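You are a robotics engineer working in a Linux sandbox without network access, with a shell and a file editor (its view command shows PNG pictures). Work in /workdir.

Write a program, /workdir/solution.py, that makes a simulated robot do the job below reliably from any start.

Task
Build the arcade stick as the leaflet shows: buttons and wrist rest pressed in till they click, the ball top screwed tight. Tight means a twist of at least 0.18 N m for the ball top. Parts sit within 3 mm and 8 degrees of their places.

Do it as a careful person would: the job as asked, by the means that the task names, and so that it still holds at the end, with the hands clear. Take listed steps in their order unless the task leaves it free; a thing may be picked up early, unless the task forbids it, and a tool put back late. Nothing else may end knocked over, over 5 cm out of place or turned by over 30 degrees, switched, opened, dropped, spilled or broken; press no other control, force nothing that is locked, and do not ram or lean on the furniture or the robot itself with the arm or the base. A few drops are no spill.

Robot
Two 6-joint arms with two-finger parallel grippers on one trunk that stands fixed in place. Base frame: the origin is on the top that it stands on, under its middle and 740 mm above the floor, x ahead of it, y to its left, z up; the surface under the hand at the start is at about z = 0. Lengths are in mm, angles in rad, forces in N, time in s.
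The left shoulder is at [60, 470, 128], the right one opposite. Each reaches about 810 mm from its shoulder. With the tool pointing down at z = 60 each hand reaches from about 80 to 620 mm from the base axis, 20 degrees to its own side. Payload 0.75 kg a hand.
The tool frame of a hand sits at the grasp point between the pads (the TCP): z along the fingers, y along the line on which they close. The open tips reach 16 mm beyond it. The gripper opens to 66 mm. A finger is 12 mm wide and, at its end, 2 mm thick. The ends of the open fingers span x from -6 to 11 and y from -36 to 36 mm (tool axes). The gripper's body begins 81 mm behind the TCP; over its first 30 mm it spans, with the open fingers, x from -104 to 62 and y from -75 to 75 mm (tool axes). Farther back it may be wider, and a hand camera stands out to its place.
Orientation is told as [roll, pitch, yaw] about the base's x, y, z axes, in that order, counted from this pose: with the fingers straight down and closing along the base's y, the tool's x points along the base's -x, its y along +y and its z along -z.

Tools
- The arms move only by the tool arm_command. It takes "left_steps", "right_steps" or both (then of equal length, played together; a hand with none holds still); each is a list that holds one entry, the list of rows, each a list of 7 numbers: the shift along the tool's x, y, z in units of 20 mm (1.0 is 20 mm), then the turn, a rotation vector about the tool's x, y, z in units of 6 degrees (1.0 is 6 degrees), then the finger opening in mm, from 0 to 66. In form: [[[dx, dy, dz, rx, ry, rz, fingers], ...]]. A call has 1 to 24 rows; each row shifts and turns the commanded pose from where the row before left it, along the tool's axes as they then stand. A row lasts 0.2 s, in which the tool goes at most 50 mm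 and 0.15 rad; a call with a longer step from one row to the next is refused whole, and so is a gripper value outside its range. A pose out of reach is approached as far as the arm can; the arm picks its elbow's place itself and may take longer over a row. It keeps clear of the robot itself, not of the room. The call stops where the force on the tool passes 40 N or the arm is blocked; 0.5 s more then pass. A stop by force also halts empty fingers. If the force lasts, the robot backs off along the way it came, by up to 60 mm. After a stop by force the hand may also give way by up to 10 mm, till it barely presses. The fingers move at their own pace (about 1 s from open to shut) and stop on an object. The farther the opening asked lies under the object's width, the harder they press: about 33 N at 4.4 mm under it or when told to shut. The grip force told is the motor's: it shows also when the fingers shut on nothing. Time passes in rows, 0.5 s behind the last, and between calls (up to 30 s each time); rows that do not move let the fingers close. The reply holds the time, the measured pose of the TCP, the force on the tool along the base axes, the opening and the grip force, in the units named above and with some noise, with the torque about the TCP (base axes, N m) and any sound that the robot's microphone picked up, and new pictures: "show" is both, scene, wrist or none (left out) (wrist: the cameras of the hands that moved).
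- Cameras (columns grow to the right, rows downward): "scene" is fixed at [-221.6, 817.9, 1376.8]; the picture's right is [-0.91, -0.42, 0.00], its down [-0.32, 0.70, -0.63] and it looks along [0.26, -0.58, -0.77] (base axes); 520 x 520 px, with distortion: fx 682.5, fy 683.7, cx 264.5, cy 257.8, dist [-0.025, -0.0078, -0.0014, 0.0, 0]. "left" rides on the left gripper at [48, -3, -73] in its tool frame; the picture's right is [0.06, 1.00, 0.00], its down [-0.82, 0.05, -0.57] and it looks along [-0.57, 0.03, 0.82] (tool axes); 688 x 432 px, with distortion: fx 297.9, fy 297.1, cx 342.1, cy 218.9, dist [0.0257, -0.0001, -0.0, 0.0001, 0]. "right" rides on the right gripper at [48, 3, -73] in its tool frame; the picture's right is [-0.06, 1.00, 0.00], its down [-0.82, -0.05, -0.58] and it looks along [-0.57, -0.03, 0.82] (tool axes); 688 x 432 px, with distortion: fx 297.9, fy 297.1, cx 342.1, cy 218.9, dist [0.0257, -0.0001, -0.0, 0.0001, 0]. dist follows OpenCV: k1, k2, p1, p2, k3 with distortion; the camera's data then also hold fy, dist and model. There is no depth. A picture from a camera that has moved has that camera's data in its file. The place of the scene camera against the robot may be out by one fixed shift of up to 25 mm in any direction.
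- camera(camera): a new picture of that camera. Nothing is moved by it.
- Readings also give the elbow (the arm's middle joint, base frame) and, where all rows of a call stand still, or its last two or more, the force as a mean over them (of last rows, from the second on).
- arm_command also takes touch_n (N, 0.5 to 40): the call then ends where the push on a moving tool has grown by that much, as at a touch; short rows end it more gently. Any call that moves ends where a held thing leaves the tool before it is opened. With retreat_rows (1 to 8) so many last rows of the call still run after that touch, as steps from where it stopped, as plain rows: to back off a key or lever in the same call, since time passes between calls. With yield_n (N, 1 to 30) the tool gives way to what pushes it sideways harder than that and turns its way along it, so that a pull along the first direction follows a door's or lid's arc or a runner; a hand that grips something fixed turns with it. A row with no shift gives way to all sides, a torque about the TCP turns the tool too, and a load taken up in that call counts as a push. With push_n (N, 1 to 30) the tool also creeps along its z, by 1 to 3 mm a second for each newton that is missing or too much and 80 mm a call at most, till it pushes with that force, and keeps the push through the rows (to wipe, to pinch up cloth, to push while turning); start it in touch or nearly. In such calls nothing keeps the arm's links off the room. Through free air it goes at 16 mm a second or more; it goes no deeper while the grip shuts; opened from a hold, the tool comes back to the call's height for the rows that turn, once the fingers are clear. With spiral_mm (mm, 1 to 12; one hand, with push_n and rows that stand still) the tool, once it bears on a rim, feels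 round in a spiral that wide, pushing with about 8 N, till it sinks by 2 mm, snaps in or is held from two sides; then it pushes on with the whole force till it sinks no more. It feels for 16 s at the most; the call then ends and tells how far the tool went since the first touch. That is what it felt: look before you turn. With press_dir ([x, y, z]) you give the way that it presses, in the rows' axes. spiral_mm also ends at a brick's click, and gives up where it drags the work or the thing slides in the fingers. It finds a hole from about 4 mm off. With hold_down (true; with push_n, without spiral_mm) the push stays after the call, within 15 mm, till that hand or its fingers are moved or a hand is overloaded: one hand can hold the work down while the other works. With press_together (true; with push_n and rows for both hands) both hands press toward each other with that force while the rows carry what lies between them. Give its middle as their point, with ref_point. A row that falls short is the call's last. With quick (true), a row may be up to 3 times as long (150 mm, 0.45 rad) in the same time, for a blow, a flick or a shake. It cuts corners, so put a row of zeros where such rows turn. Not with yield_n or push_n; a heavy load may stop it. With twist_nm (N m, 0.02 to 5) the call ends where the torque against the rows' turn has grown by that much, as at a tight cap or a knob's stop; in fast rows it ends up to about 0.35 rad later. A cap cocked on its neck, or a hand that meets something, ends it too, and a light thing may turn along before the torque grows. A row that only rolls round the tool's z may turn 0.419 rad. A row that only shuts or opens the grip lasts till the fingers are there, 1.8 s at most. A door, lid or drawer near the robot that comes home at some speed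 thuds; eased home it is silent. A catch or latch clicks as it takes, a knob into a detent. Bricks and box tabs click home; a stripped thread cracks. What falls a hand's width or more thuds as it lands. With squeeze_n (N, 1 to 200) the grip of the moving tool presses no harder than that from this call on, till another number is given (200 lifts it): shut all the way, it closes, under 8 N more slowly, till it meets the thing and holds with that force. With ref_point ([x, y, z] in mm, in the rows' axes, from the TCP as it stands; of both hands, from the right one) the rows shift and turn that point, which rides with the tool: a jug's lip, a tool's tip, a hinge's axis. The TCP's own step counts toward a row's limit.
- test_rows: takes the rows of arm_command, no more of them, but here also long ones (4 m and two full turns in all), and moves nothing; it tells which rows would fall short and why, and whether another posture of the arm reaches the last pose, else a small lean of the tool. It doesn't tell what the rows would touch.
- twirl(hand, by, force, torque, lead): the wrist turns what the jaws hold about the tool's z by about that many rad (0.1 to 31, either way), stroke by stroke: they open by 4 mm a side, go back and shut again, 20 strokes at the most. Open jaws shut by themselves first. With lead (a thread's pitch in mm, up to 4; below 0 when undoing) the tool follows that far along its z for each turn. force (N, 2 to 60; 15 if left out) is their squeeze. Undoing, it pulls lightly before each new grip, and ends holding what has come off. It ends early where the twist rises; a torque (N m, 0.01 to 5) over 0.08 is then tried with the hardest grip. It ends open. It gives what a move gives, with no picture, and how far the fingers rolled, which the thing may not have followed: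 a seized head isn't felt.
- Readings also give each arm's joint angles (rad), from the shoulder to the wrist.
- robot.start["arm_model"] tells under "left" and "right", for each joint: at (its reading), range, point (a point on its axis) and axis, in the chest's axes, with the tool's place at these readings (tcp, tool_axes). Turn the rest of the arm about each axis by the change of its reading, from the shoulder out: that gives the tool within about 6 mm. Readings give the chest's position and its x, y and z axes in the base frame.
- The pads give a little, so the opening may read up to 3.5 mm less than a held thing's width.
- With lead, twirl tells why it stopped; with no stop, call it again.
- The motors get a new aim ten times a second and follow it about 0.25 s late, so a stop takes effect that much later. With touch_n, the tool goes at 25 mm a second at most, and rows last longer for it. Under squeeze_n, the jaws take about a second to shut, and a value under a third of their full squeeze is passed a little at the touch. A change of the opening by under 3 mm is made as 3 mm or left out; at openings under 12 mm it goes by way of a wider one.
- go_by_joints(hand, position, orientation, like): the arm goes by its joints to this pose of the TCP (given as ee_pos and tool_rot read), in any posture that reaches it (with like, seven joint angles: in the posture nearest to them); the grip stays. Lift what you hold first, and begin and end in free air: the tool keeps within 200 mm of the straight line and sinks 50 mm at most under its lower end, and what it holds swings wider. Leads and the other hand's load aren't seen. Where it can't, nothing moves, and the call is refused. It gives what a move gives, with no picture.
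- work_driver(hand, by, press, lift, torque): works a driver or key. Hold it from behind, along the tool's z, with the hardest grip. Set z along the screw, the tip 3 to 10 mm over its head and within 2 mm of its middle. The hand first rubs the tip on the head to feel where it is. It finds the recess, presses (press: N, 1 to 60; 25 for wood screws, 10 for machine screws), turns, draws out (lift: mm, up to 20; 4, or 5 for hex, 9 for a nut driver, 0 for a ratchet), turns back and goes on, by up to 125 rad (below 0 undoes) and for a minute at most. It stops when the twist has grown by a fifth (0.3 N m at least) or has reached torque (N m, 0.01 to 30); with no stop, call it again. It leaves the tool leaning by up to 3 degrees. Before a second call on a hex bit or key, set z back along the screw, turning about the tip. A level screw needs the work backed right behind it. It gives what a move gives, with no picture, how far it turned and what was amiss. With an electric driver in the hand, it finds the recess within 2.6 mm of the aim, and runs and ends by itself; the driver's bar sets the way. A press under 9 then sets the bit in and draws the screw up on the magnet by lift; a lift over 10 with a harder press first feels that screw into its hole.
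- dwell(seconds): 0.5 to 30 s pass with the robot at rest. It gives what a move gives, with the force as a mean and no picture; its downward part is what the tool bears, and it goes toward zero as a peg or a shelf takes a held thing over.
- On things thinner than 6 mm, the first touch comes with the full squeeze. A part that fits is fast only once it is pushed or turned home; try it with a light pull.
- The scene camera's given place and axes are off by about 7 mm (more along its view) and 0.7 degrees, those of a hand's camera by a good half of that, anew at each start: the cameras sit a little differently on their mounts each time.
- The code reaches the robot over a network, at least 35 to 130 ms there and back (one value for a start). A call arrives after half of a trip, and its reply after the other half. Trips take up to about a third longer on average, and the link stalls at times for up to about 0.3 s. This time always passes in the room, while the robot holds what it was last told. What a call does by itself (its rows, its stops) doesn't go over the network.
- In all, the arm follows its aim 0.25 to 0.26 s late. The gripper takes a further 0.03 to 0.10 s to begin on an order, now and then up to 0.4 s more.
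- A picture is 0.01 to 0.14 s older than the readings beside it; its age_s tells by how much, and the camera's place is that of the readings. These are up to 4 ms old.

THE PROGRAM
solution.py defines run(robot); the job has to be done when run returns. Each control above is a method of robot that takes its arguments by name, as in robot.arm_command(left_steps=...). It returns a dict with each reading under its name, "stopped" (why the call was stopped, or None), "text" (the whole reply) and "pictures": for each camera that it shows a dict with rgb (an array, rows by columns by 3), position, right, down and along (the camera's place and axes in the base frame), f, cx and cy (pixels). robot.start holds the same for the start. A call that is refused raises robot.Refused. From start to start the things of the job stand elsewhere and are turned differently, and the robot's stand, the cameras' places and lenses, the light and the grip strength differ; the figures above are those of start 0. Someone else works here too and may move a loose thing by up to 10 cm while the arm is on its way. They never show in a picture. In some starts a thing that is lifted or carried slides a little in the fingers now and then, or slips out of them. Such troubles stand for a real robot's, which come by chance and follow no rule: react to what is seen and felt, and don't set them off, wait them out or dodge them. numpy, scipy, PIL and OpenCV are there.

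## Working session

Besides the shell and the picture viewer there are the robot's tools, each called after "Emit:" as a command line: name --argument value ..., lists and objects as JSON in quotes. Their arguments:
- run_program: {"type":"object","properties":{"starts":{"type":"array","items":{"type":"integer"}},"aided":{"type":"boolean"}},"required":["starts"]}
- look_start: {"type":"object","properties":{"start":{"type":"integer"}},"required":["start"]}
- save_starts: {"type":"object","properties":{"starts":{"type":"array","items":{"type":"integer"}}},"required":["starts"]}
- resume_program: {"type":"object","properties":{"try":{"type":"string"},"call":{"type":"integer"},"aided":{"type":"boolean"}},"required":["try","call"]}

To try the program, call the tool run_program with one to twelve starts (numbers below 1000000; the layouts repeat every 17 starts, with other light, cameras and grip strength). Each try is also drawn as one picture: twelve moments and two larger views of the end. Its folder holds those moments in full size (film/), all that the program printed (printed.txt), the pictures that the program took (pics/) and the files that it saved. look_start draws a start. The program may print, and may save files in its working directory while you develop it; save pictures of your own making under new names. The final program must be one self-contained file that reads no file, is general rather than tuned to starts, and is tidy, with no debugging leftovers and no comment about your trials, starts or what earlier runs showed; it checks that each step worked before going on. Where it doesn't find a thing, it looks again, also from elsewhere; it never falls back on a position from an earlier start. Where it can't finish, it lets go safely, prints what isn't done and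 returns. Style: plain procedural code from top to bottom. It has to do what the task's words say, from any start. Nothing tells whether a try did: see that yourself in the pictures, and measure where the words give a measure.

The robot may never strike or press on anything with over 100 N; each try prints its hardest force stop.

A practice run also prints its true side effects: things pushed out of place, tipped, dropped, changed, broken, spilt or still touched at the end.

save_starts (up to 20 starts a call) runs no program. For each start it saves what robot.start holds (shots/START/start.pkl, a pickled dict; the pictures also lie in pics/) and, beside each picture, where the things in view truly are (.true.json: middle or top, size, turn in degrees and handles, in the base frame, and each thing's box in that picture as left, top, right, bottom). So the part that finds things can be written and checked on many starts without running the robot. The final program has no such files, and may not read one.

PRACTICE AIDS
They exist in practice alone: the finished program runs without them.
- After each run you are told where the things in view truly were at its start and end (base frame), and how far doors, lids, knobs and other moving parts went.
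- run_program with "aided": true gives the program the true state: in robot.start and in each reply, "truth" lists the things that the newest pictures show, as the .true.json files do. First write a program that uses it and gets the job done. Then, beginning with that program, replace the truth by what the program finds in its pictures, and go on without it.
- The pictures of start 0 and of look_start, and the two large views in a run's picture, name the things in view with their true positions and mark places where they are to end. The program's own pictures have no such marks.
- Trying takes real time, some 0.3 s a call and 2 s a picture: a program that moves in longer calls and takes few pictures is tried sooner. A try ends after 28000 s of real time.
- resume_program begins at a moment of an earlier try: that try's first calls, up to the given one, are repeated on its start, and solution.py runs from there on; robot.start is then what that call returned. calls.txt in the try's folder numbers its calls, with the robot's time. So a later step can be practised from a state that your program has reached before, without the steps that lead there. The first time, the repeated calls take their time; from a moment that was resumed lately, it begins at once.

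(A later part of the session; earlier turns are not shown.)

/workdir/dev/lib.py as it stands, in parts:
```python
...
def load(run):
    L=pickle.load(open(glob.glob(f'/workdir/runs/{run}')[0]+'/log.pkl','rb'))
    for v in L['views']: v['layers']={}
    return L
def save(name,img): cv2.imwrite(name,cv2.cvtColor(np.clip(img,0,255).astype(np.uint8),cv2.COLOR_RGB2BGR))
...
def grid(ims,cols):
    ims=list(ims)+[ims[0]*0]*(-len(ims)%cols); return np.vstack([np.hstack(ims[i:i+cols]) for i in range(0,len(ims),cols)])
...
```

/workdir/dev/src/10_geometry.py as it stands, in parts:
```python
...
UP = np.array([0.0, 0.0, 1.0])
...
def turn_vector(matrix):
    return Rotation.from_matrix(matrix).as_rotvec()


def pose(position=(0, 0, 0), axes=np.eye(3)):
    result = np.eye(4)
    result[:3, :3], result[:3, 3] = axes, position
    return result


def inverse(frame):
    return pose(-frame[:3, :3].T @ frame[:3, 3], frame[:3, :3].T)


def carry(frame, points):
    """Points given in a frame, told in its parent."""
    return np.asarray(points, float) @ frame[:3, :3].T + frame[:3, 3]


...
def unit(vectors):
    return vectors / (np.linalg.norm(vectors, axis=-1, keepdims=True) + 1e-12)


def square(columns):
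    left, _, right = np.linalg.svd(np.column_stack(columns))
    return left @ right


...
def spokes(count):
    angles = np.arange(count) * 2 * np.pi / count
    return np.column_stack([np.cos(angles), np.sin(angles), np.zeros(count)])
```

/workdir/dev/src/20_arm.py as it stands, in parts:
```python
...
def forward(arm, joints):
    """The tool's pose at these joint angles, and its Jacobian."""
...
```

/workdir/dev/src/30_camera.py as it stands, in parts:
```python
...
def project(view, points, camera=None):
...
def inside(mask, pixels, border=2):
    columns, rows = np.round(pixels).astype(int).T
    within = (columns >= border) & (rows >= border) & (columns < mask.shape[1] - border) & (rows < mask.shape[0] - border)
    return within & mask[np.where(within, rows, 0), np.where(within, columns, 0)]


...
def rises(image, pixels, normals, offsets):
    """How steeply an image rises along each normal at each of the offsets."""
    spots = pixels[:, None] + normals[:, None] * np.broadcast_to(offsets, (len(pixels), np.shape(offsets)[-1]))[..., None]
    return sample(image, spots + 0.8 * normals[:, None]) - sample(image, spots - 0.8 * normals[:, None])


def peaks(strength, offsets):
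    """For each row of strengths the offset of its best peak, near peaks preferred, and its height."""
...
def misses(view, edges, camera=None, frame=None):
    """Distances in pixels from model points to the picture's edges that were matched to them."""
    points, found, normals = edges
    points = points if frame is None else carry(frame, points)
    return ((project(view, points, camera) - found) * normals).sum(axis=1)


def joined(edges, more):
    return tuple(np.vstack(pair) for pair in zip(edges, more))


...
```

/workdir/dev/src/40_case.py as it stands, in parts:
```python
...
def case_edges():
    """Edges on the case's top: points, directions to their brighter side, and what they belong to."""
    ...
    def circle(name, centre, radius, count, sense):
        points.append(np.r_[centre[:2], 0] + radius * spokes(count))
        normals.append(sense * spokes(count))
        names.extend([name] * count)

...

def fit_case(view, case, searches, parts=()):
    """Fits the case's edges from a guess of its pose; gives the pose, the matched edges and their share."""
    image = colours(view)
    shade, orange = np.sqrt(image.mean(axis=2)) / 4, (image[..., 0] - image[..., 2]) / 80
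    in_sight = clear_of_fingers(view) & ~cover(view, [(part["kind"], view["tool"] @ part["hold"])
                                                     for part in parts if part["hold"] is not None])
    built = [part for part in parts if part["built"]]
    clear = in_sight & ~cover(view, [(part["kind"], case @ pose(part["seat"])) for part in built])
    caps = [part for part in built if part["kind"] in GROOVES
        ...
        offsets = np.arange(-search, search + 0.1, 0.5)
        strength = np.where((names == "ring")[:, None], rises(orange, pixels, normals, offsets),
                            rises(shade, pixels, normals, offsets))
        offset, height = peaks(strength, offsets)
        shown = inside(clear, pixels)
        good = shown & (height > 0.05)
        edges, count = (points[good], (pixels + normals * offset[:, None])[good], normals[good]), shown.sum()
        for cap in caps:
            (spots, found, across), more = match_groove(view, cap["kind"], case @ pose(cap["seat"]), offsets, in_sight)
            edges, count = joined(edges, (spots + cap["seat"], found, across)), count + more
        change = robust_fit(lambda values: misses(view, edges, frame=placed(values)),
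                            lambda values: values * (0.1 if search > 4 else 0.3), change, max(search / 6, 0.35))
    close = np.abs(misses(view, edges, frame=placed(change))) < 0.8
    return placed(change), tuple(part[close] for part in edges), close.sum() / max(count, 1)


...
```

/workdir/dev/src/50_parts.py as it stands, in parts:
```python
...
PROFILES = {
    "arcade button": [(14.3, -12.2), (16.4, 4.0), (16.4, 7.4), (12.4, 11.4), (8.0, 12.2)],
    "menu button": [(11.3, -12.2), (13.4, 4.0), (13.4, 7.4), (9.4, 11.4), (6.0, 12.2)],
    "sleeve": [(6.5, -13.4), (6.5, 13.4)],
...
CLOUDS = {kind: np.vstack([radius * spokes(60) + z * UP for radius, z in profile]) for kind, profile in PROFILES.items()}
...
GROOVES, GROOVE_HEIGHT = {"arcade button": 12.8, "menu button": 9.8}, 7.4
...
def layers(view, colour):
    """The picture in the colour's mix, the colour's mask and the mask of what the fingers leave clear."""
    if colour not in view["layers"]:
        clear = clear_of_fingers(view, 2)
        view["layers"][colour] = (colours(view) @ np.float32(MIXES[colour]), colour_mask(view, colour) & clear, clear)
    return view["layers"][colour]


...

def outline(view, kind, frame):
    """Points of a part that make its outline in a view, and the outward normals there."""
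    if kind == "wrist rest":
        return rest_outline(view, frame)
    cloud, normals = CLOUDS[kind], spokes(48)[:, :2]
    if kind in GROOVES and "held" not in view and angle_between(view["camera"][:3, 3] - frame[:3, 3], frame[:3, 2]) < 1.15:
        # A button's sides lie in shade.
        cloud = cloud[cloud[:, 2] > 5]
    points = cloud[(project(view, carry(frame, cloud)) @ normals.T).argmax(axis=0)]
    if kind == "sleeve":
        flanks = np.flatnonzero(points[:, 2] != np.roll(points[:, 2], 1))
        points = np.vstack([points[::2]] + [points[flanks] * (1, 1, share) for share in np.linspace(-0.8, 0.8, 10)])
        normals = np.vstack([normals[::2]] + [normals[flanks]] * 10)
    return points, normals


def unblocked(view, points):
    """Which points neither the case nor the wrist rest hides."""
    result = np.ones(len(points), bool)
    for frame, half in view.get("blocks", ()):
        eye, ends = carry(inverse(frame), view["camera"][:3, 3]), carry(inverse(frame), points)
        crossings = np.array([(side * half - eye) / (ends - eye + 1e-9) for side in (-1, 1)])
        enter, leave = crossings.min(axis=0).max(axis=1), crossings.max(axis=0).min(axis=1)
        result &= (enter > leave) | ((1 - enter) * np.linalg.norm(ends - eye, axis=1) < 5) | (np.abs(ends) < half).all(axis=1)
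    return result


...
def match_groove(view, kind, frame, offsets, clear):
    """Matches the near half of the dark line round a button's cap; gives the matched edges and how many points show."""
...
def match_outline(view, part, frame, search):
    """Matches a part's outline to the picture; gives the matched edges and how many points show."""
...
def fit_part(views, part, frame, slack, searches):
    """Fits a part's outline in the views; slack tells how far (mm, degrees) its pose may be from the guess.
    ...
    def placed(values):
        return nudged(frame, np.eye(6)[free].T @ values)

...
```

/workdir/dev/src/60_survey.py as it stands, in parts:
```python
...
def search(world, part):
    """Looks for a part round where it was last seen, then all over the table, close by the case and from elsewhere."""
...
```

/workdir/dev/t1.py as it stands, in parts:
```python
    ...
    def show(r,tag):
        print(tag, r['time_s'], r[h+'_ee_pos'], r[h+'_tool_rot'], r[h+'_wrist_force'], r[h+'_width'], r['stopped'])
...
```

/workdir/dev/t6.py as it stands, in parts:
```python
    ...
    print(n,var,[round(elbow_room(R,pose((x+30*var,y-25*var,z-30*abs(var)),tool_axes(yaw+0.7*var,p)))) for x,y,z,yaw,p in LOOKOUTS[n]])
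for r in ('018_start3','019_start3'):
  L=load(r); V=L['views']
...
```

```bash
cd /workdir; sed -i 's/(16.4, 4.0), (16.4, 7.4)/(16.5, 4.0), (16.5, 7.4)/; s/(13.4, 4.0), (13.4, 7.4)/(13.5, 4.0), (13.5, 7.4)/' dev/src/50_parts.py
python3 - <<'E'
f='/workdir/dev/src/40_case.py'; s=open(f).read()
s=s.replace('def fit_case(view, case, searches, parts=()):','def fit_case(view, case, searches, parts=(), trust=0.3):')
s=s.replace('values * (0.1 if search > 4 else 0.3)','values * trust * (0.3 if search > 4 else 1.0)')
open(f,'w').write(s)
E
cat > dev/t15.py <<'E'
exec(open('/workdir/dev/lib.py').read())
T=[0.3,np.array([.3,.3,2,3,3,1]),np.array([.3,.3,5,8,8,3]),np.array([1,1,10,15,15,6])]
for r in sys.argv[1:]:
    L=load(r)
    for n,v in enumerate(L['views'][:100]):
        if v.get('by') in('line_up','make_fast') and 'parts' in v:
            p=[q for q in v['parts'] if not q['built']][0]; s=''
            for t in T:
                case,e,share=fit_case(v,v['case'],(12,8,5,3,2,2),v['parts'],t)
                s+=f" {carry(case,p['seat'])-carry(v['case'],p['seat'])} {share:.2f}|".ljust(26)
            print(n,v['by'][:4],p['name'][:10].ljust(10),len(e[0]),s)
E
python3 dev/t15.py 024_start2 024_start7
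```

```text
22 line white menu 160  [-0.1  0.2 -0.3] 0.91|    [-0.2  0.2 -0.1] 0.91|    [-0.2  0.1  0. ] 0.90|    [-0.2  0.2  0. ] 0.90|   
23 make white menu 155  [ 0.   0.2 -0.4] 0.78|    [-0.   0.1 -0.2] 0.79|    [-0.1  0.1  0. ] 0.78|    [-0.1  0.1  0. ] 0.78|   
25 line green menu 169  [ 0.1  0.2 -0.4] 0.88|    [ 0.1  0.2 -0.2] 0.88|    [ 0.2  0.2 -0. ] 0.88|    [0.2 0.2 0. ] 0.87|      
26 make green menu 223  [0.4 0.8 0.2] 0.84|       [0.3 0.8 0.2] 0.85|       [0.2 0.7 0.1] 0.84|       [0.1 0.6 0.1] 0.82|      
28 line blue arcad 168  [0.2 0.3 0.5] 0.78|       [0.2 0.2 0.1] 0.71|       [ 0.2  0.3 -0. ] 0.73|    [0.1 0.3 0. ] 0.72|      
29 make blue arcad 233  [ 0.4  0.3 -0.1] 0.77|    [ 0.3  0.3 -0.1] 0.77|    [ 0.3  0.3 -0. ] 0.77|    [0.3 0.3 0. ] 0.73|      
31 line yellow arc 220  [ 0.5  0.7 -0.1] 0.91|    [0.5 0.7 0. ] 0.90|       [0.5 0.7 0.1] 0.89|       [0.5 0.7 0.1] 0.88|      
32 make yellow arc 319  [ 0.2  0.4 -0.2] 0.81|    [ 0.2  0.4 -0.2] 0.81|    [0.2 0.4 0. ] 0.79|       [0.2 0.4 0. ] 0.78|      
34 line red arcade 105  [0.6 0.7 0.9] 0.53|       [0.5 0.8 0.3] 0.57|       [ 0.2  0.4 -0.1] 0.65|    [ 0.1  0.4 -0. ] 0.63|   
35 line red arcade 105  [ 0.4  0.5 -0.4] 0.85|    [ 0.4  0.5 -0.1] 0.85|    [0.3 0.6 0. ] 0.87|       [0.2 0.6 0. ] 0.87|      
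36 make red arcade 139  [0.8 0.6 0.2] 0.62|       [0.8 0.5 0. ] 0.62|       [0.7 0.5 0. ] 0.62|       [0.7 0.5 0. ] 0.61|      
38 line red arcade 148  [0.1 0.4 0.1] 0.81|       [0.1 0.4 0.1] 0.81|       [0.1 0.5 0.1] 0.76|       [0.2 0.6 0. ] 0.73|      
39 make red arcade 193  [0.6 0.3 0.2] 0.76|       [0.6 0.3 0.1] 0.77|       [0.6 0.3 0.1] 0.76|       [0.6 0.3 0.1] 0.75|      
41 line blue arcad 201  [0.4 0.3 0.8] 0.85|       [0.4 0.4 0.4] 0.79|       [0.4 0.4 0.1] 0.78|       [0.4 0.4 0. ] 0.78|      
42 make blue arcad 273  [0.3 0.3 0.6] 0.73|       [0.3 0.3 0.4] 0.73|       [0.2 0.3 0.1] 0.73|       [0.1 0.3 0. ] 0.71|      
45 line yellow arc 126  [ 0.6 -0.1  1.1] 0.72|    [0.4 0.3 0.4] 0.67|       [0.3 0.5 0.1] 0.61|       [0.3 0.5 0. ] 0.60|      
46 make yellow arc 180  [ 0.   2.1 -0.3] 0.63|    [ 0.   2.1 -0.2] 0.64|    [ 0.   2.1 -0.2] 0.65|    [ 0.   1.9 -0.1] 0.63|   
48 line wrist rest 68  [0.3 0.5 1.4] 0.77|       [0.8 0.6 0.1] 0.71|       [ 0.8  0.6 -0. ] 0.71|    [0.8 0.6 0. ] 0.69|      
49 make wrist rest 137  [0.7 0.7 1.1] 0.70|       [0.7 0.7 0.4] 0.64|       [0.8 0.6 0. ] 0.62|       [0.7 0.6 0. ] 0.56|      
51 line sleeve     138  [0.1 0.4 0.2] 0.82|       [-0.1  0.4  0.2] 0.79|    [-0.2  0.4  0.2] 0.79|    [-0.1  0.4  0. ] 0.69|   
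52 make sleeve     200  [0.3 0.8 0.5] 0.91|       [0.3 0.7 0.5] 0.89|       [0.3 0.6 0.1] 0.82|       [0.3 0.7 0. ] 0.81|      
54 line dust disc  131  [0.1 0.5 0.2] 0.78|       [0.1 0.5 0.2] 0.78|       [0.2 0.5 0.2] 0.78|       [0.2 0.5 0. ] 0.75|      
55 make dust disc  200  [0.1 0.5 0.6] 0.89|       [0.1 0.5 0.5] 0.86|       [0.1 0.5 0.1] 0.83|       [0.1 0.5 0. ] 0.81|      
66 line ball top   125  [0.2 0.5 0.2] 0.84|       [-0.2  0.1  0.3] 0.79|    [-0.3 -0.   0.2] 0.74|    [-0.3 -0.   0. ] 0.71|   
67 make ball top   116  [-2.9  2.4  0.2] 0.80|    [-3.2  2.   0. ] 0.77|    [-3.4  2.   0. ] 0.77|    [-3.3  1.9  0. ] 0.61|   
23 line white menu 96  [ 0.  -0.4  1.4] 0.82|    [ 0.2 -0.1  0.8] 0.78|    [0.2 0.2 0.3] 0.62|       [0.1 0.3 0.1] 0.61|      
24 make white menu 104  [-0.1 -0.7  1.1] 0.73|    [-0.1 -0.5  0.8] 0.71|    [-0.  -0.1  0.2] 0.62|    [-0.  -0.   0.1] 0.57|   
28 line green menu 126  [-0.2 -0.3  1.1] 0.72|    [-0.3 -0.2  0.6] 0.67|    [-0.3 -0.1  0.2] 0.62|    [-0.3 -0.2  0.1] 0.60|   
29 make green menu 204  [0.1 0.  0.9] 0.66|       [0.  0.  0.5] 0.63|       [-0.   0.   0.1] 0.60|    [-0.  -0.1  0. ] 0.58|   
31 line blue arcad 93  [ 0.  -0.8  1. ] 0.81|    [ 0.1 -0.7  1. ] 0.80|    [ 0.2 -0.6  0.5] 0.68|    [ 0.3 -0.3  0.1] 0.51|   
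32 make blue arcad 102  [-0.  -0.5  1.5] 0.60|    [ 0.2 -0.4  1.2] 0.58|    [1.2 0.8 0.2] 0.44|       [0.4 0.9 0. ] 0.39|      
36 line yellow arc 110  [ 0.1 -0.2  0.9] 0.62|    [ 0.1 -0.1  0.8] 0.62|    [ 0.1 -0.   0.3] 0.50|    [ 0.1 -0.   0.1] 0.42|   
37 make yellow arc 194  [ 0.1 -0.3  0.4] 0.61|    [ 0.2 -0.3  0.3] 0.62|    [ 0.3 -0.2  0.1] 0.58|    [ 0.3 -0.2  0.1] 0.51|   
39 line red arcade 108  [-0.1 -0.5  0.6] 0.61|    [ 0.  -0.4  0.4] 0.60|    [ 0.2 -0.4  0.1] 0.55|    [ 0.3 -0.4  0. ] 0.51|   
40 make red arcade 147  [0.  1.1 0.7] 0.53|       [0.2 1.2 0.4] 0.52|       [0.3 1.3 0.1] 0.47|       [0.3 1.3 0. ] 0.45|      
41 make red arcade 110  [ 0.1 -0.6  0.3] 0.62|    [ 0.2 -0.6  0.3] 0.65|    [ 0.2 -0.6  0.2] 0.64|    [ 0.2 -0.6  0. ] 0.59|   
43 line red arcade 104  [-0.3 -0.2  0.7] 0.75|    [-0.3 -0.2  0.7] 0.75|    [-0.2 -0.2  0.6] 0.73|    [-0.1  0.3  0.1] 0.50|   
44 make red arcade 117  [-0.  -0.2  0.7] 0.60|    [-0.  -0.2  0.6] 0.59|    [ 0.  -0.2  0.5] 0.58|    [0.1 0.1 0.1] 0.43|      
62 line blue arcad 125  [-0.  -0.5  0.5] 0.69|    [ 0.1 -0.5  0.5] 0.69|    [ 0.1 -0.5  0.3] 0.58|    [ 0.1 -0.5  0.1] 0.54|   
63 make blue arcad 165  [ 0.4 -0.2  0.9] 0.54|    [ 0.4 -0.2  0.7] 0.54|    [ 0.4 -0.3  0.4] 0.51|    [ 0.2 -0.2  0.1] 0.44|   
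64 make blue arcad 166  [ 0.3 -0.1  1.3] 0.58|    [ 0.2 -0.5  0.6] 0.54|    [ 0.1 -0.6  0.3] 0.53|    [ 0.1 -0.6  0.1] 0.52|   
66 line yellow arc 94  [-0.1 -0.4  1.6] 0.72|    [-0.1 -0.2  0.3] 0.58|    [-0.2 -0.3  0. ] 0.53|    [-0.2 -0.3 -0. ] 0.53|   
67 make yellow arc 140  [-0.2  1.3  0.5] 0.62|    [-0.1  1.2  0.4] 0.61|    [0.1 1.4 0.2] 0.52|       [0.  1.5 0. ] 0.46|      
72 line wrist rest 31  [ 0.1 -0.3  1.3] 0.79|    [ 0.2 -0.3  1.1] 0.78|    [ 1.1 -0.6  0.2] 0.38|    [ 1.2 -0.1  0. ] 0.27|   
73 make wrist rest 108  [ 0.4 -0.1  1.4] 0.65|    [ 0.6 -0.2  0.9] 0.60|    [ 1.1 -0.2  0.2] 0.50|    [1.  0.1 0.1] 0.44|      
74 make wrist rest 161  [ 0.3 -0.6  1.1] 0.64|    [ 0.6 -0.8  0.5] 0.56|    [ 0.9 -0.7  0.1] 0.56|    [ 1.  -0.4  0. ] 0.52|   
75 make wrist rest 165  [ 0.1 -0.2  1.2] 0.64|    [ 0.6 -0.5  0.6] 0.59|    [ 1.  -0.3  0.2] 0.58|    [ 1.1 -0.1  0.1] 0.55|   
76 make wrist rest 158  [-0.1 -0.   1.6] 0.63|    [ 0.5 -0.7  0.7] 0.58|    [ 1.1 -0.5  0.2] 0.53|    [ 1.3 -0.1  0.1] 0.51|   
78 line sleeve     146  [ 0.2 -0.1  1.1] 0.87|    [ 0.5 -0.3  0.3] 0.79|    [ 0.6 -0.3  0.2] 0.75|    [ 0.6 -0.3  0.1] 0.73|   
79 make sleeve     191  [ 0.2 -0.2 -0.1] 0.93|    [ 0.2 -0.3 -0. ] 0.93|    [ 0.3 -0.3  0. ] 0.94|    [ 0.3 -0.3  0. ] 0.94|   
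81 line dust disc  103  [ 0.4 -0.2  1. ] 0.75|    [ 0.6 -0.2  0.5] 0.66|    [ 0.7 -0.1  0.1] 0.64|    [ 0.7 -0.1  0. ] 0.62|   
82 make dust disc  181  [ 0.3 -0.1  1. ] 0.93|    [ 0.4 -0.1  0.3] 0.87|    [ 0.5 -0.1  0.1] 0.83|    [ 0.5 -0.   0.1] 0.80|   
88 line ball top   116  [-0.3  0.4  1.3] 0.82|    [ 0.2 -0.   0.6] 0.65|    [ 0.3 -0.2  0.2] 0.69|    [ 0.4 -0.2  0.1] 0.68|   
89 make ball top   146  [-0.3  0.6  0.5] 0.85|    [-0.1  0.3  0.2] 0.84|    [-0.1  0.3  0.1] 0.84|    [-0.1  0.3  0. ] 0.85|   
```

```bash
cd /workdir; cat > dev/t16.py <<'E'
exec(open('/workdir/dev/lib.py').read())
for r in sys.argv[1:]:
    L=load(r); out=[]
    for n,v in enumerate(L['views'][:100]):
        a=v['arm']; p=v['picture']; cam=pose(p["position"], square([p["right"], p["down"], p["along"]]))
        t=cam@inverse(a['given_mount']); f=forward(a,v['joints'])[0]
        d=np.r_[(t-f)[:3,3],np.degrees(turn_vector(t[:3,:3]@f[:3,:3].T))]; out.append(d)
        if np.linalg.norm(d[:3])>0.6: print(n,v['by'],d,p.get('age_s'))
    np.set_printoptions(precision=2); print(np.mean(out,0),np.std(out,0))
E
python3 dev/t16.py 024_start2 024_start7
```

```text
1 sweep [-0.5 -0.3 -0.1  0.1  0.  -0.1] 0.047
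2 sweep [-0.5 -0.6 -0.1  0.   0.  -0.1] 0.052
5 sweep [ 0.5  0.5 -0.4  0.   0.  -0. ] 0.029
7 look_at_case [-0.4  1.1  0.8  0.   0.1 -0. ] 0.026
13 look_at_case [ 0.8  0.1  0.   0.1 -0.  -0.1] 0.036
15 look_at_case [ 1.   0.  -0.2  0.   0.1  0. ] 0.034
17 look_closely [0.2 0.5 0.4 0.1 0.1 0. ] 0.048
18 look_closely [0.2 0.9 0.6 0.1 0.2 0. ] 0.054
20 look_down_at [-0.4  0.3  0.4  0.  -0.  -0. ] 0.022
21 look_closely [ 0.2  0.9  0.5  0.   0.  -0.1] 0.041
22 line_up [ 0.1  0.6  0.4  0.1  0.1 -0. ] 0.029
23 make_fast [ 0.2  0.8  0.4  0.   0.1 -0. ] 0.051
24 look_closely [ 0.5  0.7  0.2  0.   0.1 -0. ] 0.035
25 line_up [-0.3  1.2  0.5 -0.   0.1 -0. ] 0.045
26 make_fast [-0.4  0.9  0.2  0.   0.1  0. ] 0.033
27 look_closely [-0.5  1.2  0.1 -0.   0.   0.1] 0.041
28 line_up [-0.   0.8 -0.2  0.1 -0.   0. ] 0.053
29 make_fast [ 0.1  0.9  0.   0.   0.  -0.1] 0.053
30 look_closely [ 0.6  0.7  0.   0.1 -0.   0. ] 0.03
31 line_up [-0.1  0.9  0.1  0.1  0.1 -0. ] 0.057
32 make_fast [-0.   1.2 -0.   0.  -0.  -0.1] 0.052
34 line_up [-0.4 -0.3 -0.6  0.1  0.  -0. ] 0.046
35 line_up [ 0.2  0.7 -0.3  0.   0.  -0.1] 0.045
36 make_fast [ 0.   0.9  0.1  0.   0.1 -0. ] 0.028
37 look_closely [ 0.4  1.   0.3  0.1 -0.  -0. ] 0.025
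40 look_closely [-0.1  1.2  0.1  0.1  0.  -0. ] 0.05
41 line_up [-0.1  1.1  0.3  0.1  0.1  0. ] 0.047
42 make_fast [ 0.2  1.3  0.3  0.1 -0.  -0.1] 0.028
43 look_closely [0.7 0.8 0.4 0.1 0.  0. ] 0.041
44 look_closely [ 0.8 -0.1  0.3  0.1 -0.  -0.3] 0.028
45 line_up [-0.7  1.2  0.4  0.   0.1 -0. ] 0.029
46 make_fast [-0.6  0.7  0.4  0.   0.1 -0. ] 0.049
47 look_closely [-0.   1.1 -0.   0.   0.  -0. ] 0.027
48 line_up [-0.   1.1  0.3  0.   0.  -0. ] 0.049
49 make_fast [0.1 1.  0.5 0.1 0.  0.1] 0.056
52 make_fast [ 0.3  0.6  0.1  0.1  0.  -0. ] 0.026
53 look_closely [0.4 1.1 0.2 0.1 0.1 0.1] 0.039
54 line_up [ 0.5  0.6  0.1  0.1 -0.  -0.1] 0.042
55 make_fast [ 0.3  0.5 -0.1  0.1  0.   0. ] 0.052
56 look_closely [-1.2  0.9  0.   0.1 -0.  -0.1] 0.031
57 look_closely [-1.1  0.7  0.2  0.   0.  -0. ] 0.056
58 set_down [-0.9  0.9  0.3  0.   0.  -0. ] 0.04
59 look_closely [ 0.3  0.4 -0.4  0.   0.  -0. ] 0.03
60 set_down [ 0.5  0.4 -0.2  0.1 -0.1 -0. ] 0.029
61 look_closely [0.1 1.3 0.3 0.1 0.1 0. ] 0.032
62 inspect_ball [ 0.2  0.5  1.5  0.2 -0.   0.1] 0.054
63 inspect_ball [ 1.  -0.7 -0.1 -0.  -0.1  0.1] 0.053
64 inspect_ball [ 1.5 -1.   0.1 -0.1 -0.2  0.1] 0.033
65 inspect_ball [ 1.9 -1.6  0.5 -0.2 -0.2  0.1] 0.04
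66 line_up [ 0.8  1.4  0.3  0.1 -0.1 -0.1] 0.026
67 make_fast [-0.7  1.1  0.3  0.   0.  -0.1] 0.025
[ 0.1   0.48  0.15  0.04  0.01 -0.02] [0.54 0.6  0.31 0.06 0.07 0.06]
0 sweep [ 0.76 -0.46 -0.09 -0.06  0.03 -0.05] 0.04
1 sweep [ 0.7  -0.82  0.05 -0.02  0.02 -0.06] 0.031
2 sweep [ 0.52 -0.52  0.01 -0.03  0.06 -0.03] 0.031
7 look_at_case [-1.04 -0.6   0.27  0.08 -0.02 -0.05] 0.034
10 sweep [ 0.37 -0.19  0.56 -0.03  0.01  0.1 ] 0.032
13 look_at_case [ 0.18  0.87 -0.09 -0.   -0.05  0.08] 0.037
14 look_at_case [ 0.2   0.8  -0.08 -0.05  0.11  0.01] 0.037
15 look_at_case [ 0.4   0.79  0.09 -0.07 -0.15  0.06] 0.024
17 look_closely [-0.7  -0.08 -0.16  0.11 -0.01 -0.08] 0.036
18 look_closely [-0.98 -0.52  0.49 -0.    0.06  0.03] 0.043
19 look_closely [-1.5  -0.26  0.25  0.08 -0.03  0.02] 0.041
21 look_down_at [ 0.32  0.48  0.31 -0.07  0.07  0.06] 0.043
22 look_closely [-1.16 -0.5   0.18  0.07  0.02 -0.06] 0.047
23 line_up [-0.72 -0.16  0.24  0.04 -0.01 -0.01] 0.029
25 look_closely [ 0.25  0.69  0.04 -0.06 -0.02  0.03] 0.041
26 set_down [-0.13  0.46  0.38 -0.12  0.06  0.06] 0.019
27 look_closely [-0.96 -0.42  0.15  0.07 -0.04 -0.03] 0.035
28 line_up [-0.88 -0.51  0.32  0.02 -0.   -0.01] 0.019
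29 make_fast [-0.6  -0.5   0.35  0.04  0.04 -0.02] 0.029
30 look_closely [-1.24 -0.76 -1.24 -0.13  0.02  0.04] 0.047
34 set_down [ 0.06  0.45  0.78 -0.09 -0.05  0.07] 0.034
35 look_closely [-1.04 -0.03 -0.13  0.02  0.01  0.04] 0.047
36 line_up [-0.82 -0.74 -0.15  0.02  0.04 -0.01] 0.032
37 make_fast [-0.87 -0.14  0.53  0.03 -0.02 -0.03] 0.035
38 look_closely [-0.81  0.1   0.33  0.06 -0.04 -0.03] 0.038
39 line_up [-0.59 -0.19  0.07  0.05 -0.02 -0.01] 0.022
40 make_fast [-0.69 -0.02  0.22  0.02  0.   -0.05] 0.048
41 make_fast [-0.65  0.14  0.17 -0.06  0.04  0.04] 0.048
42 look_closely [-0.83  0.21  0.03  0.06 -0.05 -0.01] 0.042
45 look_closely [-0.54 -0.21  0.19  0.   -0.03  0.01] 0.026
46 set_down [-0.73  0.    0.27  0.09  0.02 -0.  ] 0.024
47 look_closely [-0.67 -0.06 -0.13  0.07 -0.01 -0.06] 0.021
48 set_down [-0.8   0.15  0.26 -0.01 -0.   -0.07] 0.029
49 look_closely [-0.6   0.19 -0.2   0.05 -0.08 -0.04] 0.02
51 look_closely [-0.69 -0.04  0.14  0.02 -0.   -0.04] 0.026
52 set_down [-0.78 -0.08  0.19  0.06  0.05 -0.02] 0.017
53 look_closely [-0.81 -0.4  -0.   -0.02 -0.03  0.04] 0.032
54 set_down [-0.7   0.01  0.2   0.03 -0.02 -0.02] 0.024
55 look_closely [-0.61  0.03  0.03  0.04 -0.01 -0.01] 0.035
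56 set_down [-0.61  0.1  -0.16  0.07 -0.06 -0.07] 0.018
57 look_closely [-0.84  0.25  0.17  0.08 -0.05  0.04] 0.042
58 set_down [-0.57  0.33  0.19  0.01  0.03 -0.07] 0.03
59 look_closely [-0.83 -0.04  0.28  0.09 -0.04  0.11] 0.041
60 set_down [-0.96  0.2   0.14  0.09  0.02 -0.03] 0.039
61 look_closely [-0.78  0.    0.27  0.02 -0.08  0.07] 0.016
63 make_fast [-0.64  0.07  0.15 -0.03  0.   -0.01] 0.038
65 look_closely [-0.75  0.22  0.01  0.07 -0.02 -0.04] 0.031
66 line_up [-1.05 -0.78 -0.07 -0.01  0.06  0.01] 0.04
67 make_fast [-0.65 -0.72  0.16  0.06  0.02 -0.02] 0.019
69 set_down [-0.94  0.17  0.05  0.09 -0.07 -0.01] 0.04
70 look_closely [-0.84 -0.13  0.15  0.09  0.   -0.07] 0.046
71 look_closely [ 0.2  -1.   -0.26 -0.05  0.02  0.04] 0.015
72 line_up [-0.84  0.06  0.14  0.07 -0.02  0.04] 0.032
73 make_fast [-0.85 -0.2  -0.08  0.07  0.04 -0.02] 0.039
74 make_fast [-0.47  0.36  0.14  0.03 -0.03  0.01] 0.021
78 line_up [-0.6   0.42 -0.03  0.01 -0.09  0.07] 0.034
80 look_closely [-0.55  0.37  0.08  0.03 -0.01  0.04] 0.016
81 line_up [-0.69 -0.1   0.18  0.08  0.06  0.08] 0.02
82 make_fast [-0.69  0.08  0.08 -0.02 -0.07  0.03] 0.023
84 inspect_ball [-0.32  0.35  1.22  0.12 -0.08 -0.11] 0.023
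85 inspect_ball [ 0.71  0.52 -0.4  -0.1   0.08 -0.02] 0.043
86 inspect_ball [ 1.    0.22 -0.26 -0.15  0.03 -0.03] 0.018
87 inspect_ball [ 1.29 -0.27 -0.11 -0.2   0.01 -0.03] 0.028
88 line_up [-0.43  0.53  0.1  -0.03 -0.05  0.  ] 0.023
89 make_fast [-0.64 -1.23  0.29  0.04  0.09 -0.05] 0.019
[-0.37 -0.01  0.13  0.01 -0.    0.  ] [0.55 0.39 0.28 0.06 0.04 0.05]
```

```bash
cd /workdir; cat > dev/t17.py <<'E'
exec(open('/workdir/dev/lib.py').read())
ims=[];C={}
for a in sys.argv[1:]:
    r,n=a.split(':'); n=int(n)
    L=C.setdefault(r,None) or load(r); C[r]=L; v=L['views'][n]; parts=v['parts']; p=[q for q in parts if not q['built']][0]
    if v['by']=='make_fast': p['built']=True
    case,e,share=fit_case(v,v['case'],(12,8,5,3,2,2),parts)
    print(a,p['name'],carry(case,p['seat'])-carry(v['case'],p['seat']),round(share,2),len(e[0]),[(t['centre'],t['yaw']) for t in v['truth'] or [] if 'case' in t['name']])
    im=cv2.resize(v['picture']['rgb'],None,fx=1.4,fy=1.4,interpolation=cv2.INTER_CUBIC)
    for q in project(v,carry(case,case_edges()[0])): cv2.circle(im,tuple(np.round((q+.5)*1.4-.5).astype(int).tolist()),1,(255,0,0),-1)
    for q in e[1]: cv2.circle(im,tuple(np.round((q+.5)*1.4-.5).astype(int).tolist()),1,(0,255,0),-1)
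    ims.append(im)
save('/tmp/a.png',grid(ims,2))
E
python3 dev/t17.py 024_start2:{46,67} 024_start7:{32,40,67,72}
```

```text
024_start2:46 yellow arcade button [ 0.1  2.  -0.3] 0.6 174 [([324.0, -161.0, 44.0], -91.0)]
024_start2:67 ball top [-2.9  2.3  0.1] 0.93 147 [([322.0, -160.0, 44.0], -91.0)]
024_start7:32 blue arcade button [0.9 0.  2.4] 0.62 160 [([310.0, -150.0, 44.0], -90.0)]
024_start7:40 red arcade button [0.3 0.7 1.1] 0.59 194 [([310.0, -150.0, 44.0], -90.0)]
024_start7:67 yellow arcade button [-0.2  1.1  0.5] 0.65 203 [([310.0, -150.0, 44.0], -90.0)]
024_start7:72 wrist rest [ 0.1 -0.3  1.3] 0.79 88 [([310.0, -150.0, 44.0], -90.0)]
```

View /tmp/a.png

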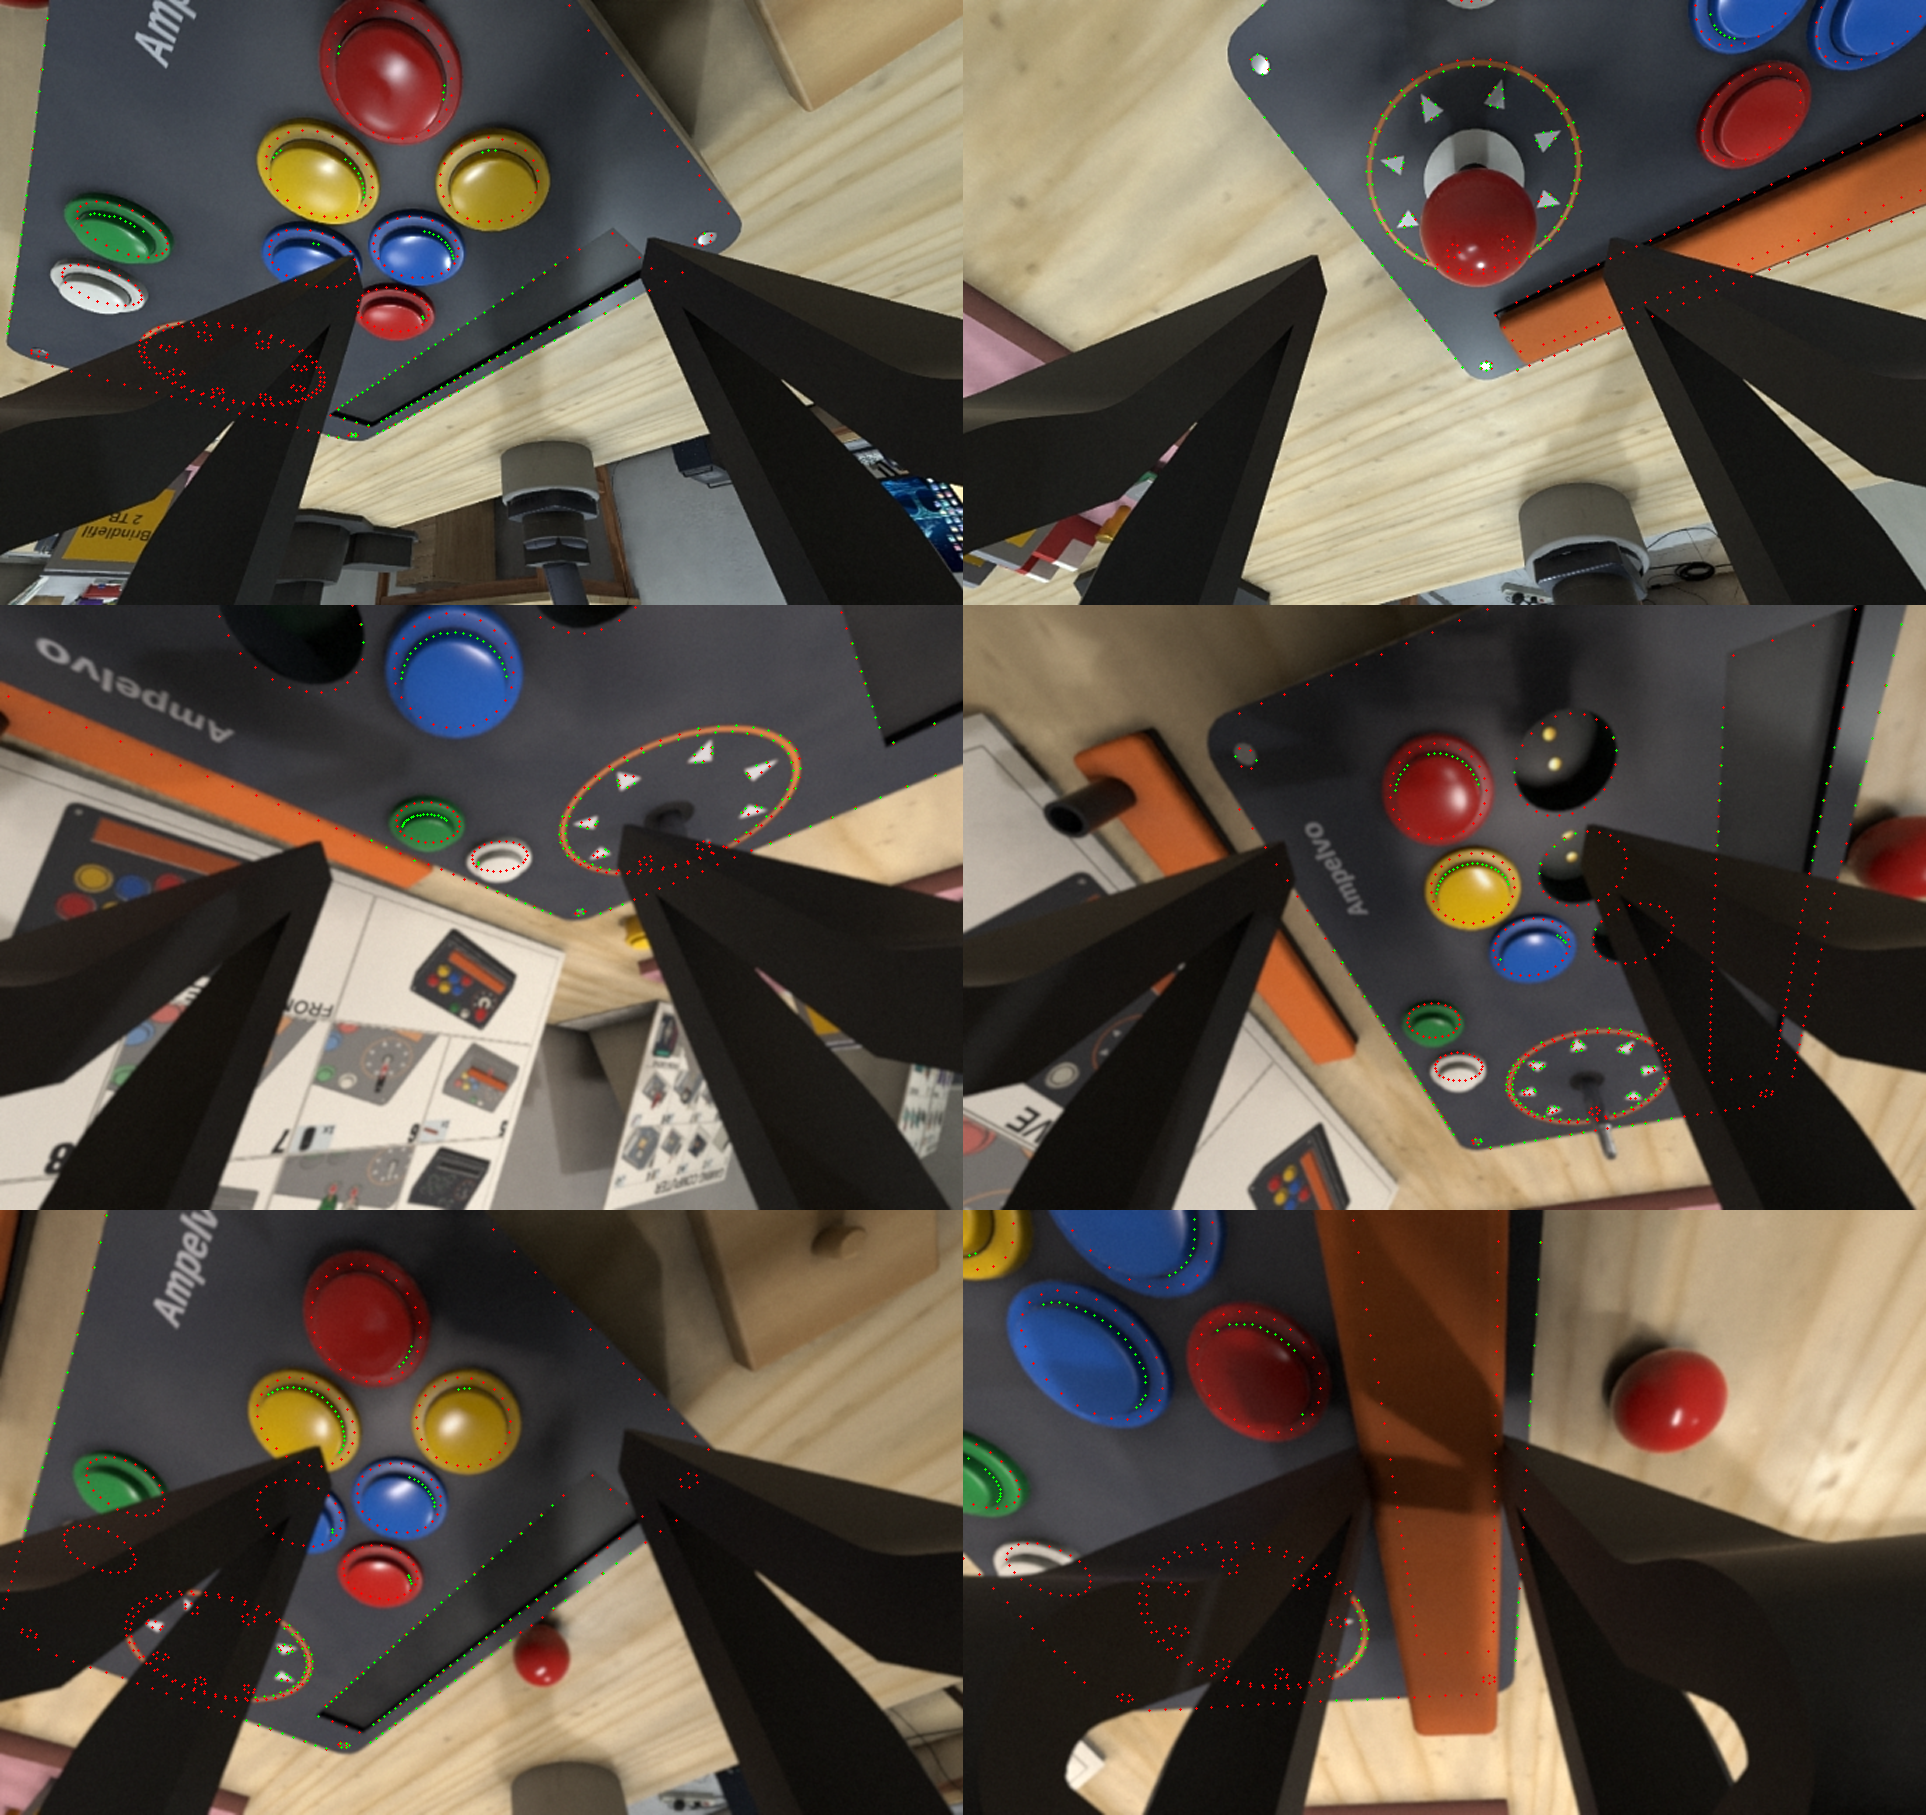

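```bash
cd /workdir; cat > dev/t14.py <<'E'
exec(open('/workdir/dev/lib.py').read())
V=[]
for r in('024_start2','024_start7','018_start3'):
    L=load(r)
    for n,v in enumerate(L['views'][:90]):
        if v.get('by')=='make_fast' and 'parts' in v:
            p=[q for q in v['parts'] if not q['built']][0]
            if 'button' in p['kind']: V.append((v,p))
print(len(V))
def test(z):
    prof=[(16.5,z),(16.5,7.4),(12.4,11.4),(8,12.2)]
    for kind,d in(('arcade button',0),('menu button',-3)):
        CLOUDS[kind]=np.vstack([(r+d)*spokes(60)+zz*UP for r,zz in prof])
    E=[]
    for v,p in V:
        f=v['case']@pose(p['seat']+UP)
        g=fit_part([v],p,f,(10,10,0,0,0,0),(10,6,4,3))[0]; e,_=match_outline(v,p,g,3); m=misses(v,e,frame=g); E.append(np.mean(np.minimum(np.abs(m),2)))
    return np.mean(E).round(3),(np.array(E)*100).round().astype(int)
import inspect
src=open('/workdir/dev/src/50_parts.py').read(); i=src.index('def outline'); j=src.index('def unblocked'); exec(src[i:j].replace('> 5]','> 0]'))
for z in(4,5,6,7): print(z,*test(z))
print([p['colour'][0] for v,p in V])
E
python3 dev/t14.py
```

```text
18
4 0.361 [64 24 44 25 11 27 46 53 95 27 42 33 28 27 22 29 24 29]
5 0.339 [84 21 26 18 11 14 32 38 65 25 68 31 31 36 35 27 28 20]
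6 0.336 [80 17 16 10 11 10 19 45 37 31 54 40 39 47 54 33 39 22]
7 0.367 [46 21 19 10 11 22 11 30 38 44 52 49 48 57 74 43 49 37]
['w', 'g', 'b', 'y', 'r', 'r', 'b', 'y', 'w', 'g', 'b', 'y', 'r', 'r', 'r', 'b', 'b', 'y']
```

```bash
cd /workdir; cat > dev/ed.py <<'E'
def sub(f,a,b,n=1):
    f='/workdir/dev/src/'+f if '/' not in f else f
    s=open(f).read(); assert s.count(a)==n,(f,a,s.count(a))
    open(f,'w').write(s.replace(a,b))
def fn(f,name,new):
    """replace a top-level function"""
    import re
    f='/workdir/dev/src/'+f; s=open(f).read(); i=s.index('\ndef '+name+'(')+1
    m=re.search(r'\n\n\n(?=\S)|\n*\Z',s[i:]); j=i+m.start()
    if new: s=s[:i]+new.strip('\n')+s[j:]
    else: s=s[:i]+s[j:].lstrip('\n')
    open(f,'w').write(s)
E
python3 - <<'E'
exec(open('/workdir/dev/ed.py').read())
sub('40_case.py','parts=(), trust=0.3):','parts=()):')
sub('40_case.py','values * trust * (0.3 if search > 4 else 1.0)','values * (0.3, 0.3, 1, 1.5, 1.5, 0.6) * (0.3 if search > 4 else 1.0)')
sub('40_case.py','match_groove(view, cap["kind"], case @ pose(cap["seat"]), offsets, in_sight)','match_cap(view, cap, case @ pose(cap["seat"]), offsets, in_sight)')
sub('40_case.py','frame=placed(change))) < 0.8','frame=placed(change))) < 0.9')
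fn('50_parts.py','match_outline','''
def match_colour(view, colour, frame, points, normals, offsets, clear):
    """Matches points of a part's outline to where its colour ends; gives the matched edges and how many points show."""
    pixels = project(view, carry(frame, points))
    offset, height = peaks(-rises(layers(view, colour)[0], pixels, normals, offsets), offsets)
    found = pixels + normals * offset[:, None]
    shown = inside(clear, pixels + normals) & inside(clear, pixels - normals) & unblocked(view, carry(frame, points))
    good = shown & inside(clear, found + normals) & (height > 6)
    return (points[good], found[good], normals[good]), shown.sum()


def match_cap(view, part, frame, offsets, clear):
    """Matches the far half of a built-in button's outline, where no shade blurs it."""
    points, normals = (values[::2] for values in outline(view, part["kind"], frame))
    far = points @ unit(carry(inverse(frame), view["camera"][:3, 3]) * (1, 1, 0)) < 5
    return match_colour(view, part["colour"], frame, points[far], normals[far], offsets, clear)


def match_outline(view, part, frame, search):
    """Matches a part's outline, and a held button's groove too."""
    offsets, clear = np.arange(-search, search + 0.1, 0.5), layers(view, part["colour"])[2]
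    edges, shown = match_colour(view, part["colour"], frame, *outline(view, part["kind"], frame), offsets, clear)
    if "held" in view and part["kind"] in GROOVES:
        line, count = match_groove(view, part["kind"], frame, offsets, clear)
        return joined(edges, line), shown + count
    return edges, shown
''')
E
cat > dev/t15.py <<'E'
exec(open('/workdir/dev/lib.py').read())
for r in sys.argv[1:]:
    L=load(r)
    for n,v in enumerate(L['views'][:100]):
        if v.get('by') in('line_up','make_fast') and 'parts' in v:
            p=[q for q in v['parts'] if not q['built']][0]; v['blocks']=()
            if v['by']=='make_fast': p['built']=True
            case,e,share=fit_case(v,v['case'],(12,8,5,3,2,2),v['parts'])
            print(n,v['by'][:4],p['name'][:10].ljust(10),len(e[0]),f" {carry(case,p['seat'])-carry(v['case'],p['seat'])} {share:.2f}",end='\n' if v['by']=='make_fast' else '\t|')
E
python3 dev/t15.py 024_start2 024_start7
```

```text
22 line white menu 161  [-0.1  0.2 -0.3] 0.93	|23 make white menu 165  [ 0.   0.2 -0.3] 0.87
25 line green menu 175  [ 0.1  0.2 -0.3] 0.88	|26 make green menu 235  [0.3 0.7 0. ] 0.91
28 line blue arcad 206  [ 0.2  0.2 -0.1] 0.95	|29 make blue arcad 288  [ 0.3  0.3 -0.1] 0.97
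31 line yellow arc 247  [ 0.5  0.7 -0.2] 0.95	|32 make yellow arc 365  [ 0.2  0.4 -0.3] 0.95
34 line red arcade 115  [ 0.1  0.3 -0.3] 0.91	|35 line red arcade 115  [ 0.3  0.5 -0.4] 0.92	|36 make red arcade 169  [ 0.5  0.3 -0.7] 0.86
38 line red arcade 196  [0.1 0.4 0.1] 0.96	|39 make red arcade 212  [0.5 0.3 0.1] 0.92
41 line blue arcad 212  [ 0.2  0.4 -0.4] 0.91	|42 make blue arcad 307  [-0.   0.3 -0.3] 0.92
45 line yellow arc 150  [ 0.3  0.5 -0.7] 0.90	|46 make yellow arc 220  [ 0.3  0.3 -0.6] 0.94
48 line wrist rest 53  [ 0.3  0.5 -0.6] 1.00	|49 make wrist rest 157  [ 0.3  0.9 -0.4] 1.00
51 line sleeve     166  [ 0.   0.4 -0.4] 0.97	|52 make sleeve     222  [ 0.4  0.6 -0.1] 0.98
54 line dust disc  143  [ 0.2  0.5 -0.4] 0.92	|55 make dust disc  217  [0.2 0.5 0. ] 0.96
66 line ball top   156  [ 0.1 -0.1 -0.3] 0.95	|67 make ball top   153  [-3.2  2.  -0.2] 1.00
23 line white menu 132  [ 0.1 -0.3  1.2] 0.85	|24 make white menu 145  [-0.1 -0.6  1. ] 0.84
28 line green menu 161  [-0.2 -0.2  0.8] 0.75	|29 make green menu 259  [-0.  -0.1  0.7] 0.77
31 line blue arcad 167  [ 0.  -0.7  1. ] 0.88	|32 make blue arcad 209  [ 0.  -0.4  1.4] 0.89
36 line yellow arc 195  [ 0.1 -0.2  0.9] 0.76	|37 make yellow arc 274  [ 0.2 -0.3  0.4] 0.76
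39 line red arcade 168  [-0.1 -0.5  0.5] 0.81	|40 make red arcade 213  [ 0.1 -0.4  0.5] 0.69
41 make red arcade 144  [ 0.1 -0.6  0.4] 0.88
43 line red arcade 185  [-0.3 -0.3  0.7] 0.93	|44 make red arcade 221  [-0.  -0.3  0.7] 0.92
62 line blue arcad 184  [-0.1 -0.6  0.3] 0.85	|63 make blue arcad 248  [-0.  -0.3  0.3] 0.78
64 make blue arcad 221  [-0.1 -0.5  0.3] 0.82
66 line yellow arc 136  [-0.1 -0.3  0.6] 0.91	|67 make yellow arc 229  [-0.3 -0.2  0.3] 0.87
72 line wrist rest 75  [-0.2 -0.2 -0.1] 0.97	|73 make wrist rest 128  [ 0.1  0.  -0. ] 0.82
74 make wrist rest 164  [ 0.  -0.2 -0.1] 0.74
75 make wrist rest 172  [ 0.2  0.1 -0.1] 0.76
76 make wrist rest 170  [ 0.2  0.  -0.1] 0.77
78 line sleeve     184  [ 0.3 -0.4  0.4] 0.99	|79 make sleeve     195  [ 0.2 -0.2 -0.1] 0.97
81 line dust disc  142  [ 0.5 -0.3  0.3] 0.93	|82 make dust disc  207  [ 0.3 -0.1  0.2] 1.00
88 line ball top   150  [-0.  -0.4  0.4] 0.97	|89 make ball top   139  [-0.2  0.4  0.3] 0.99
```

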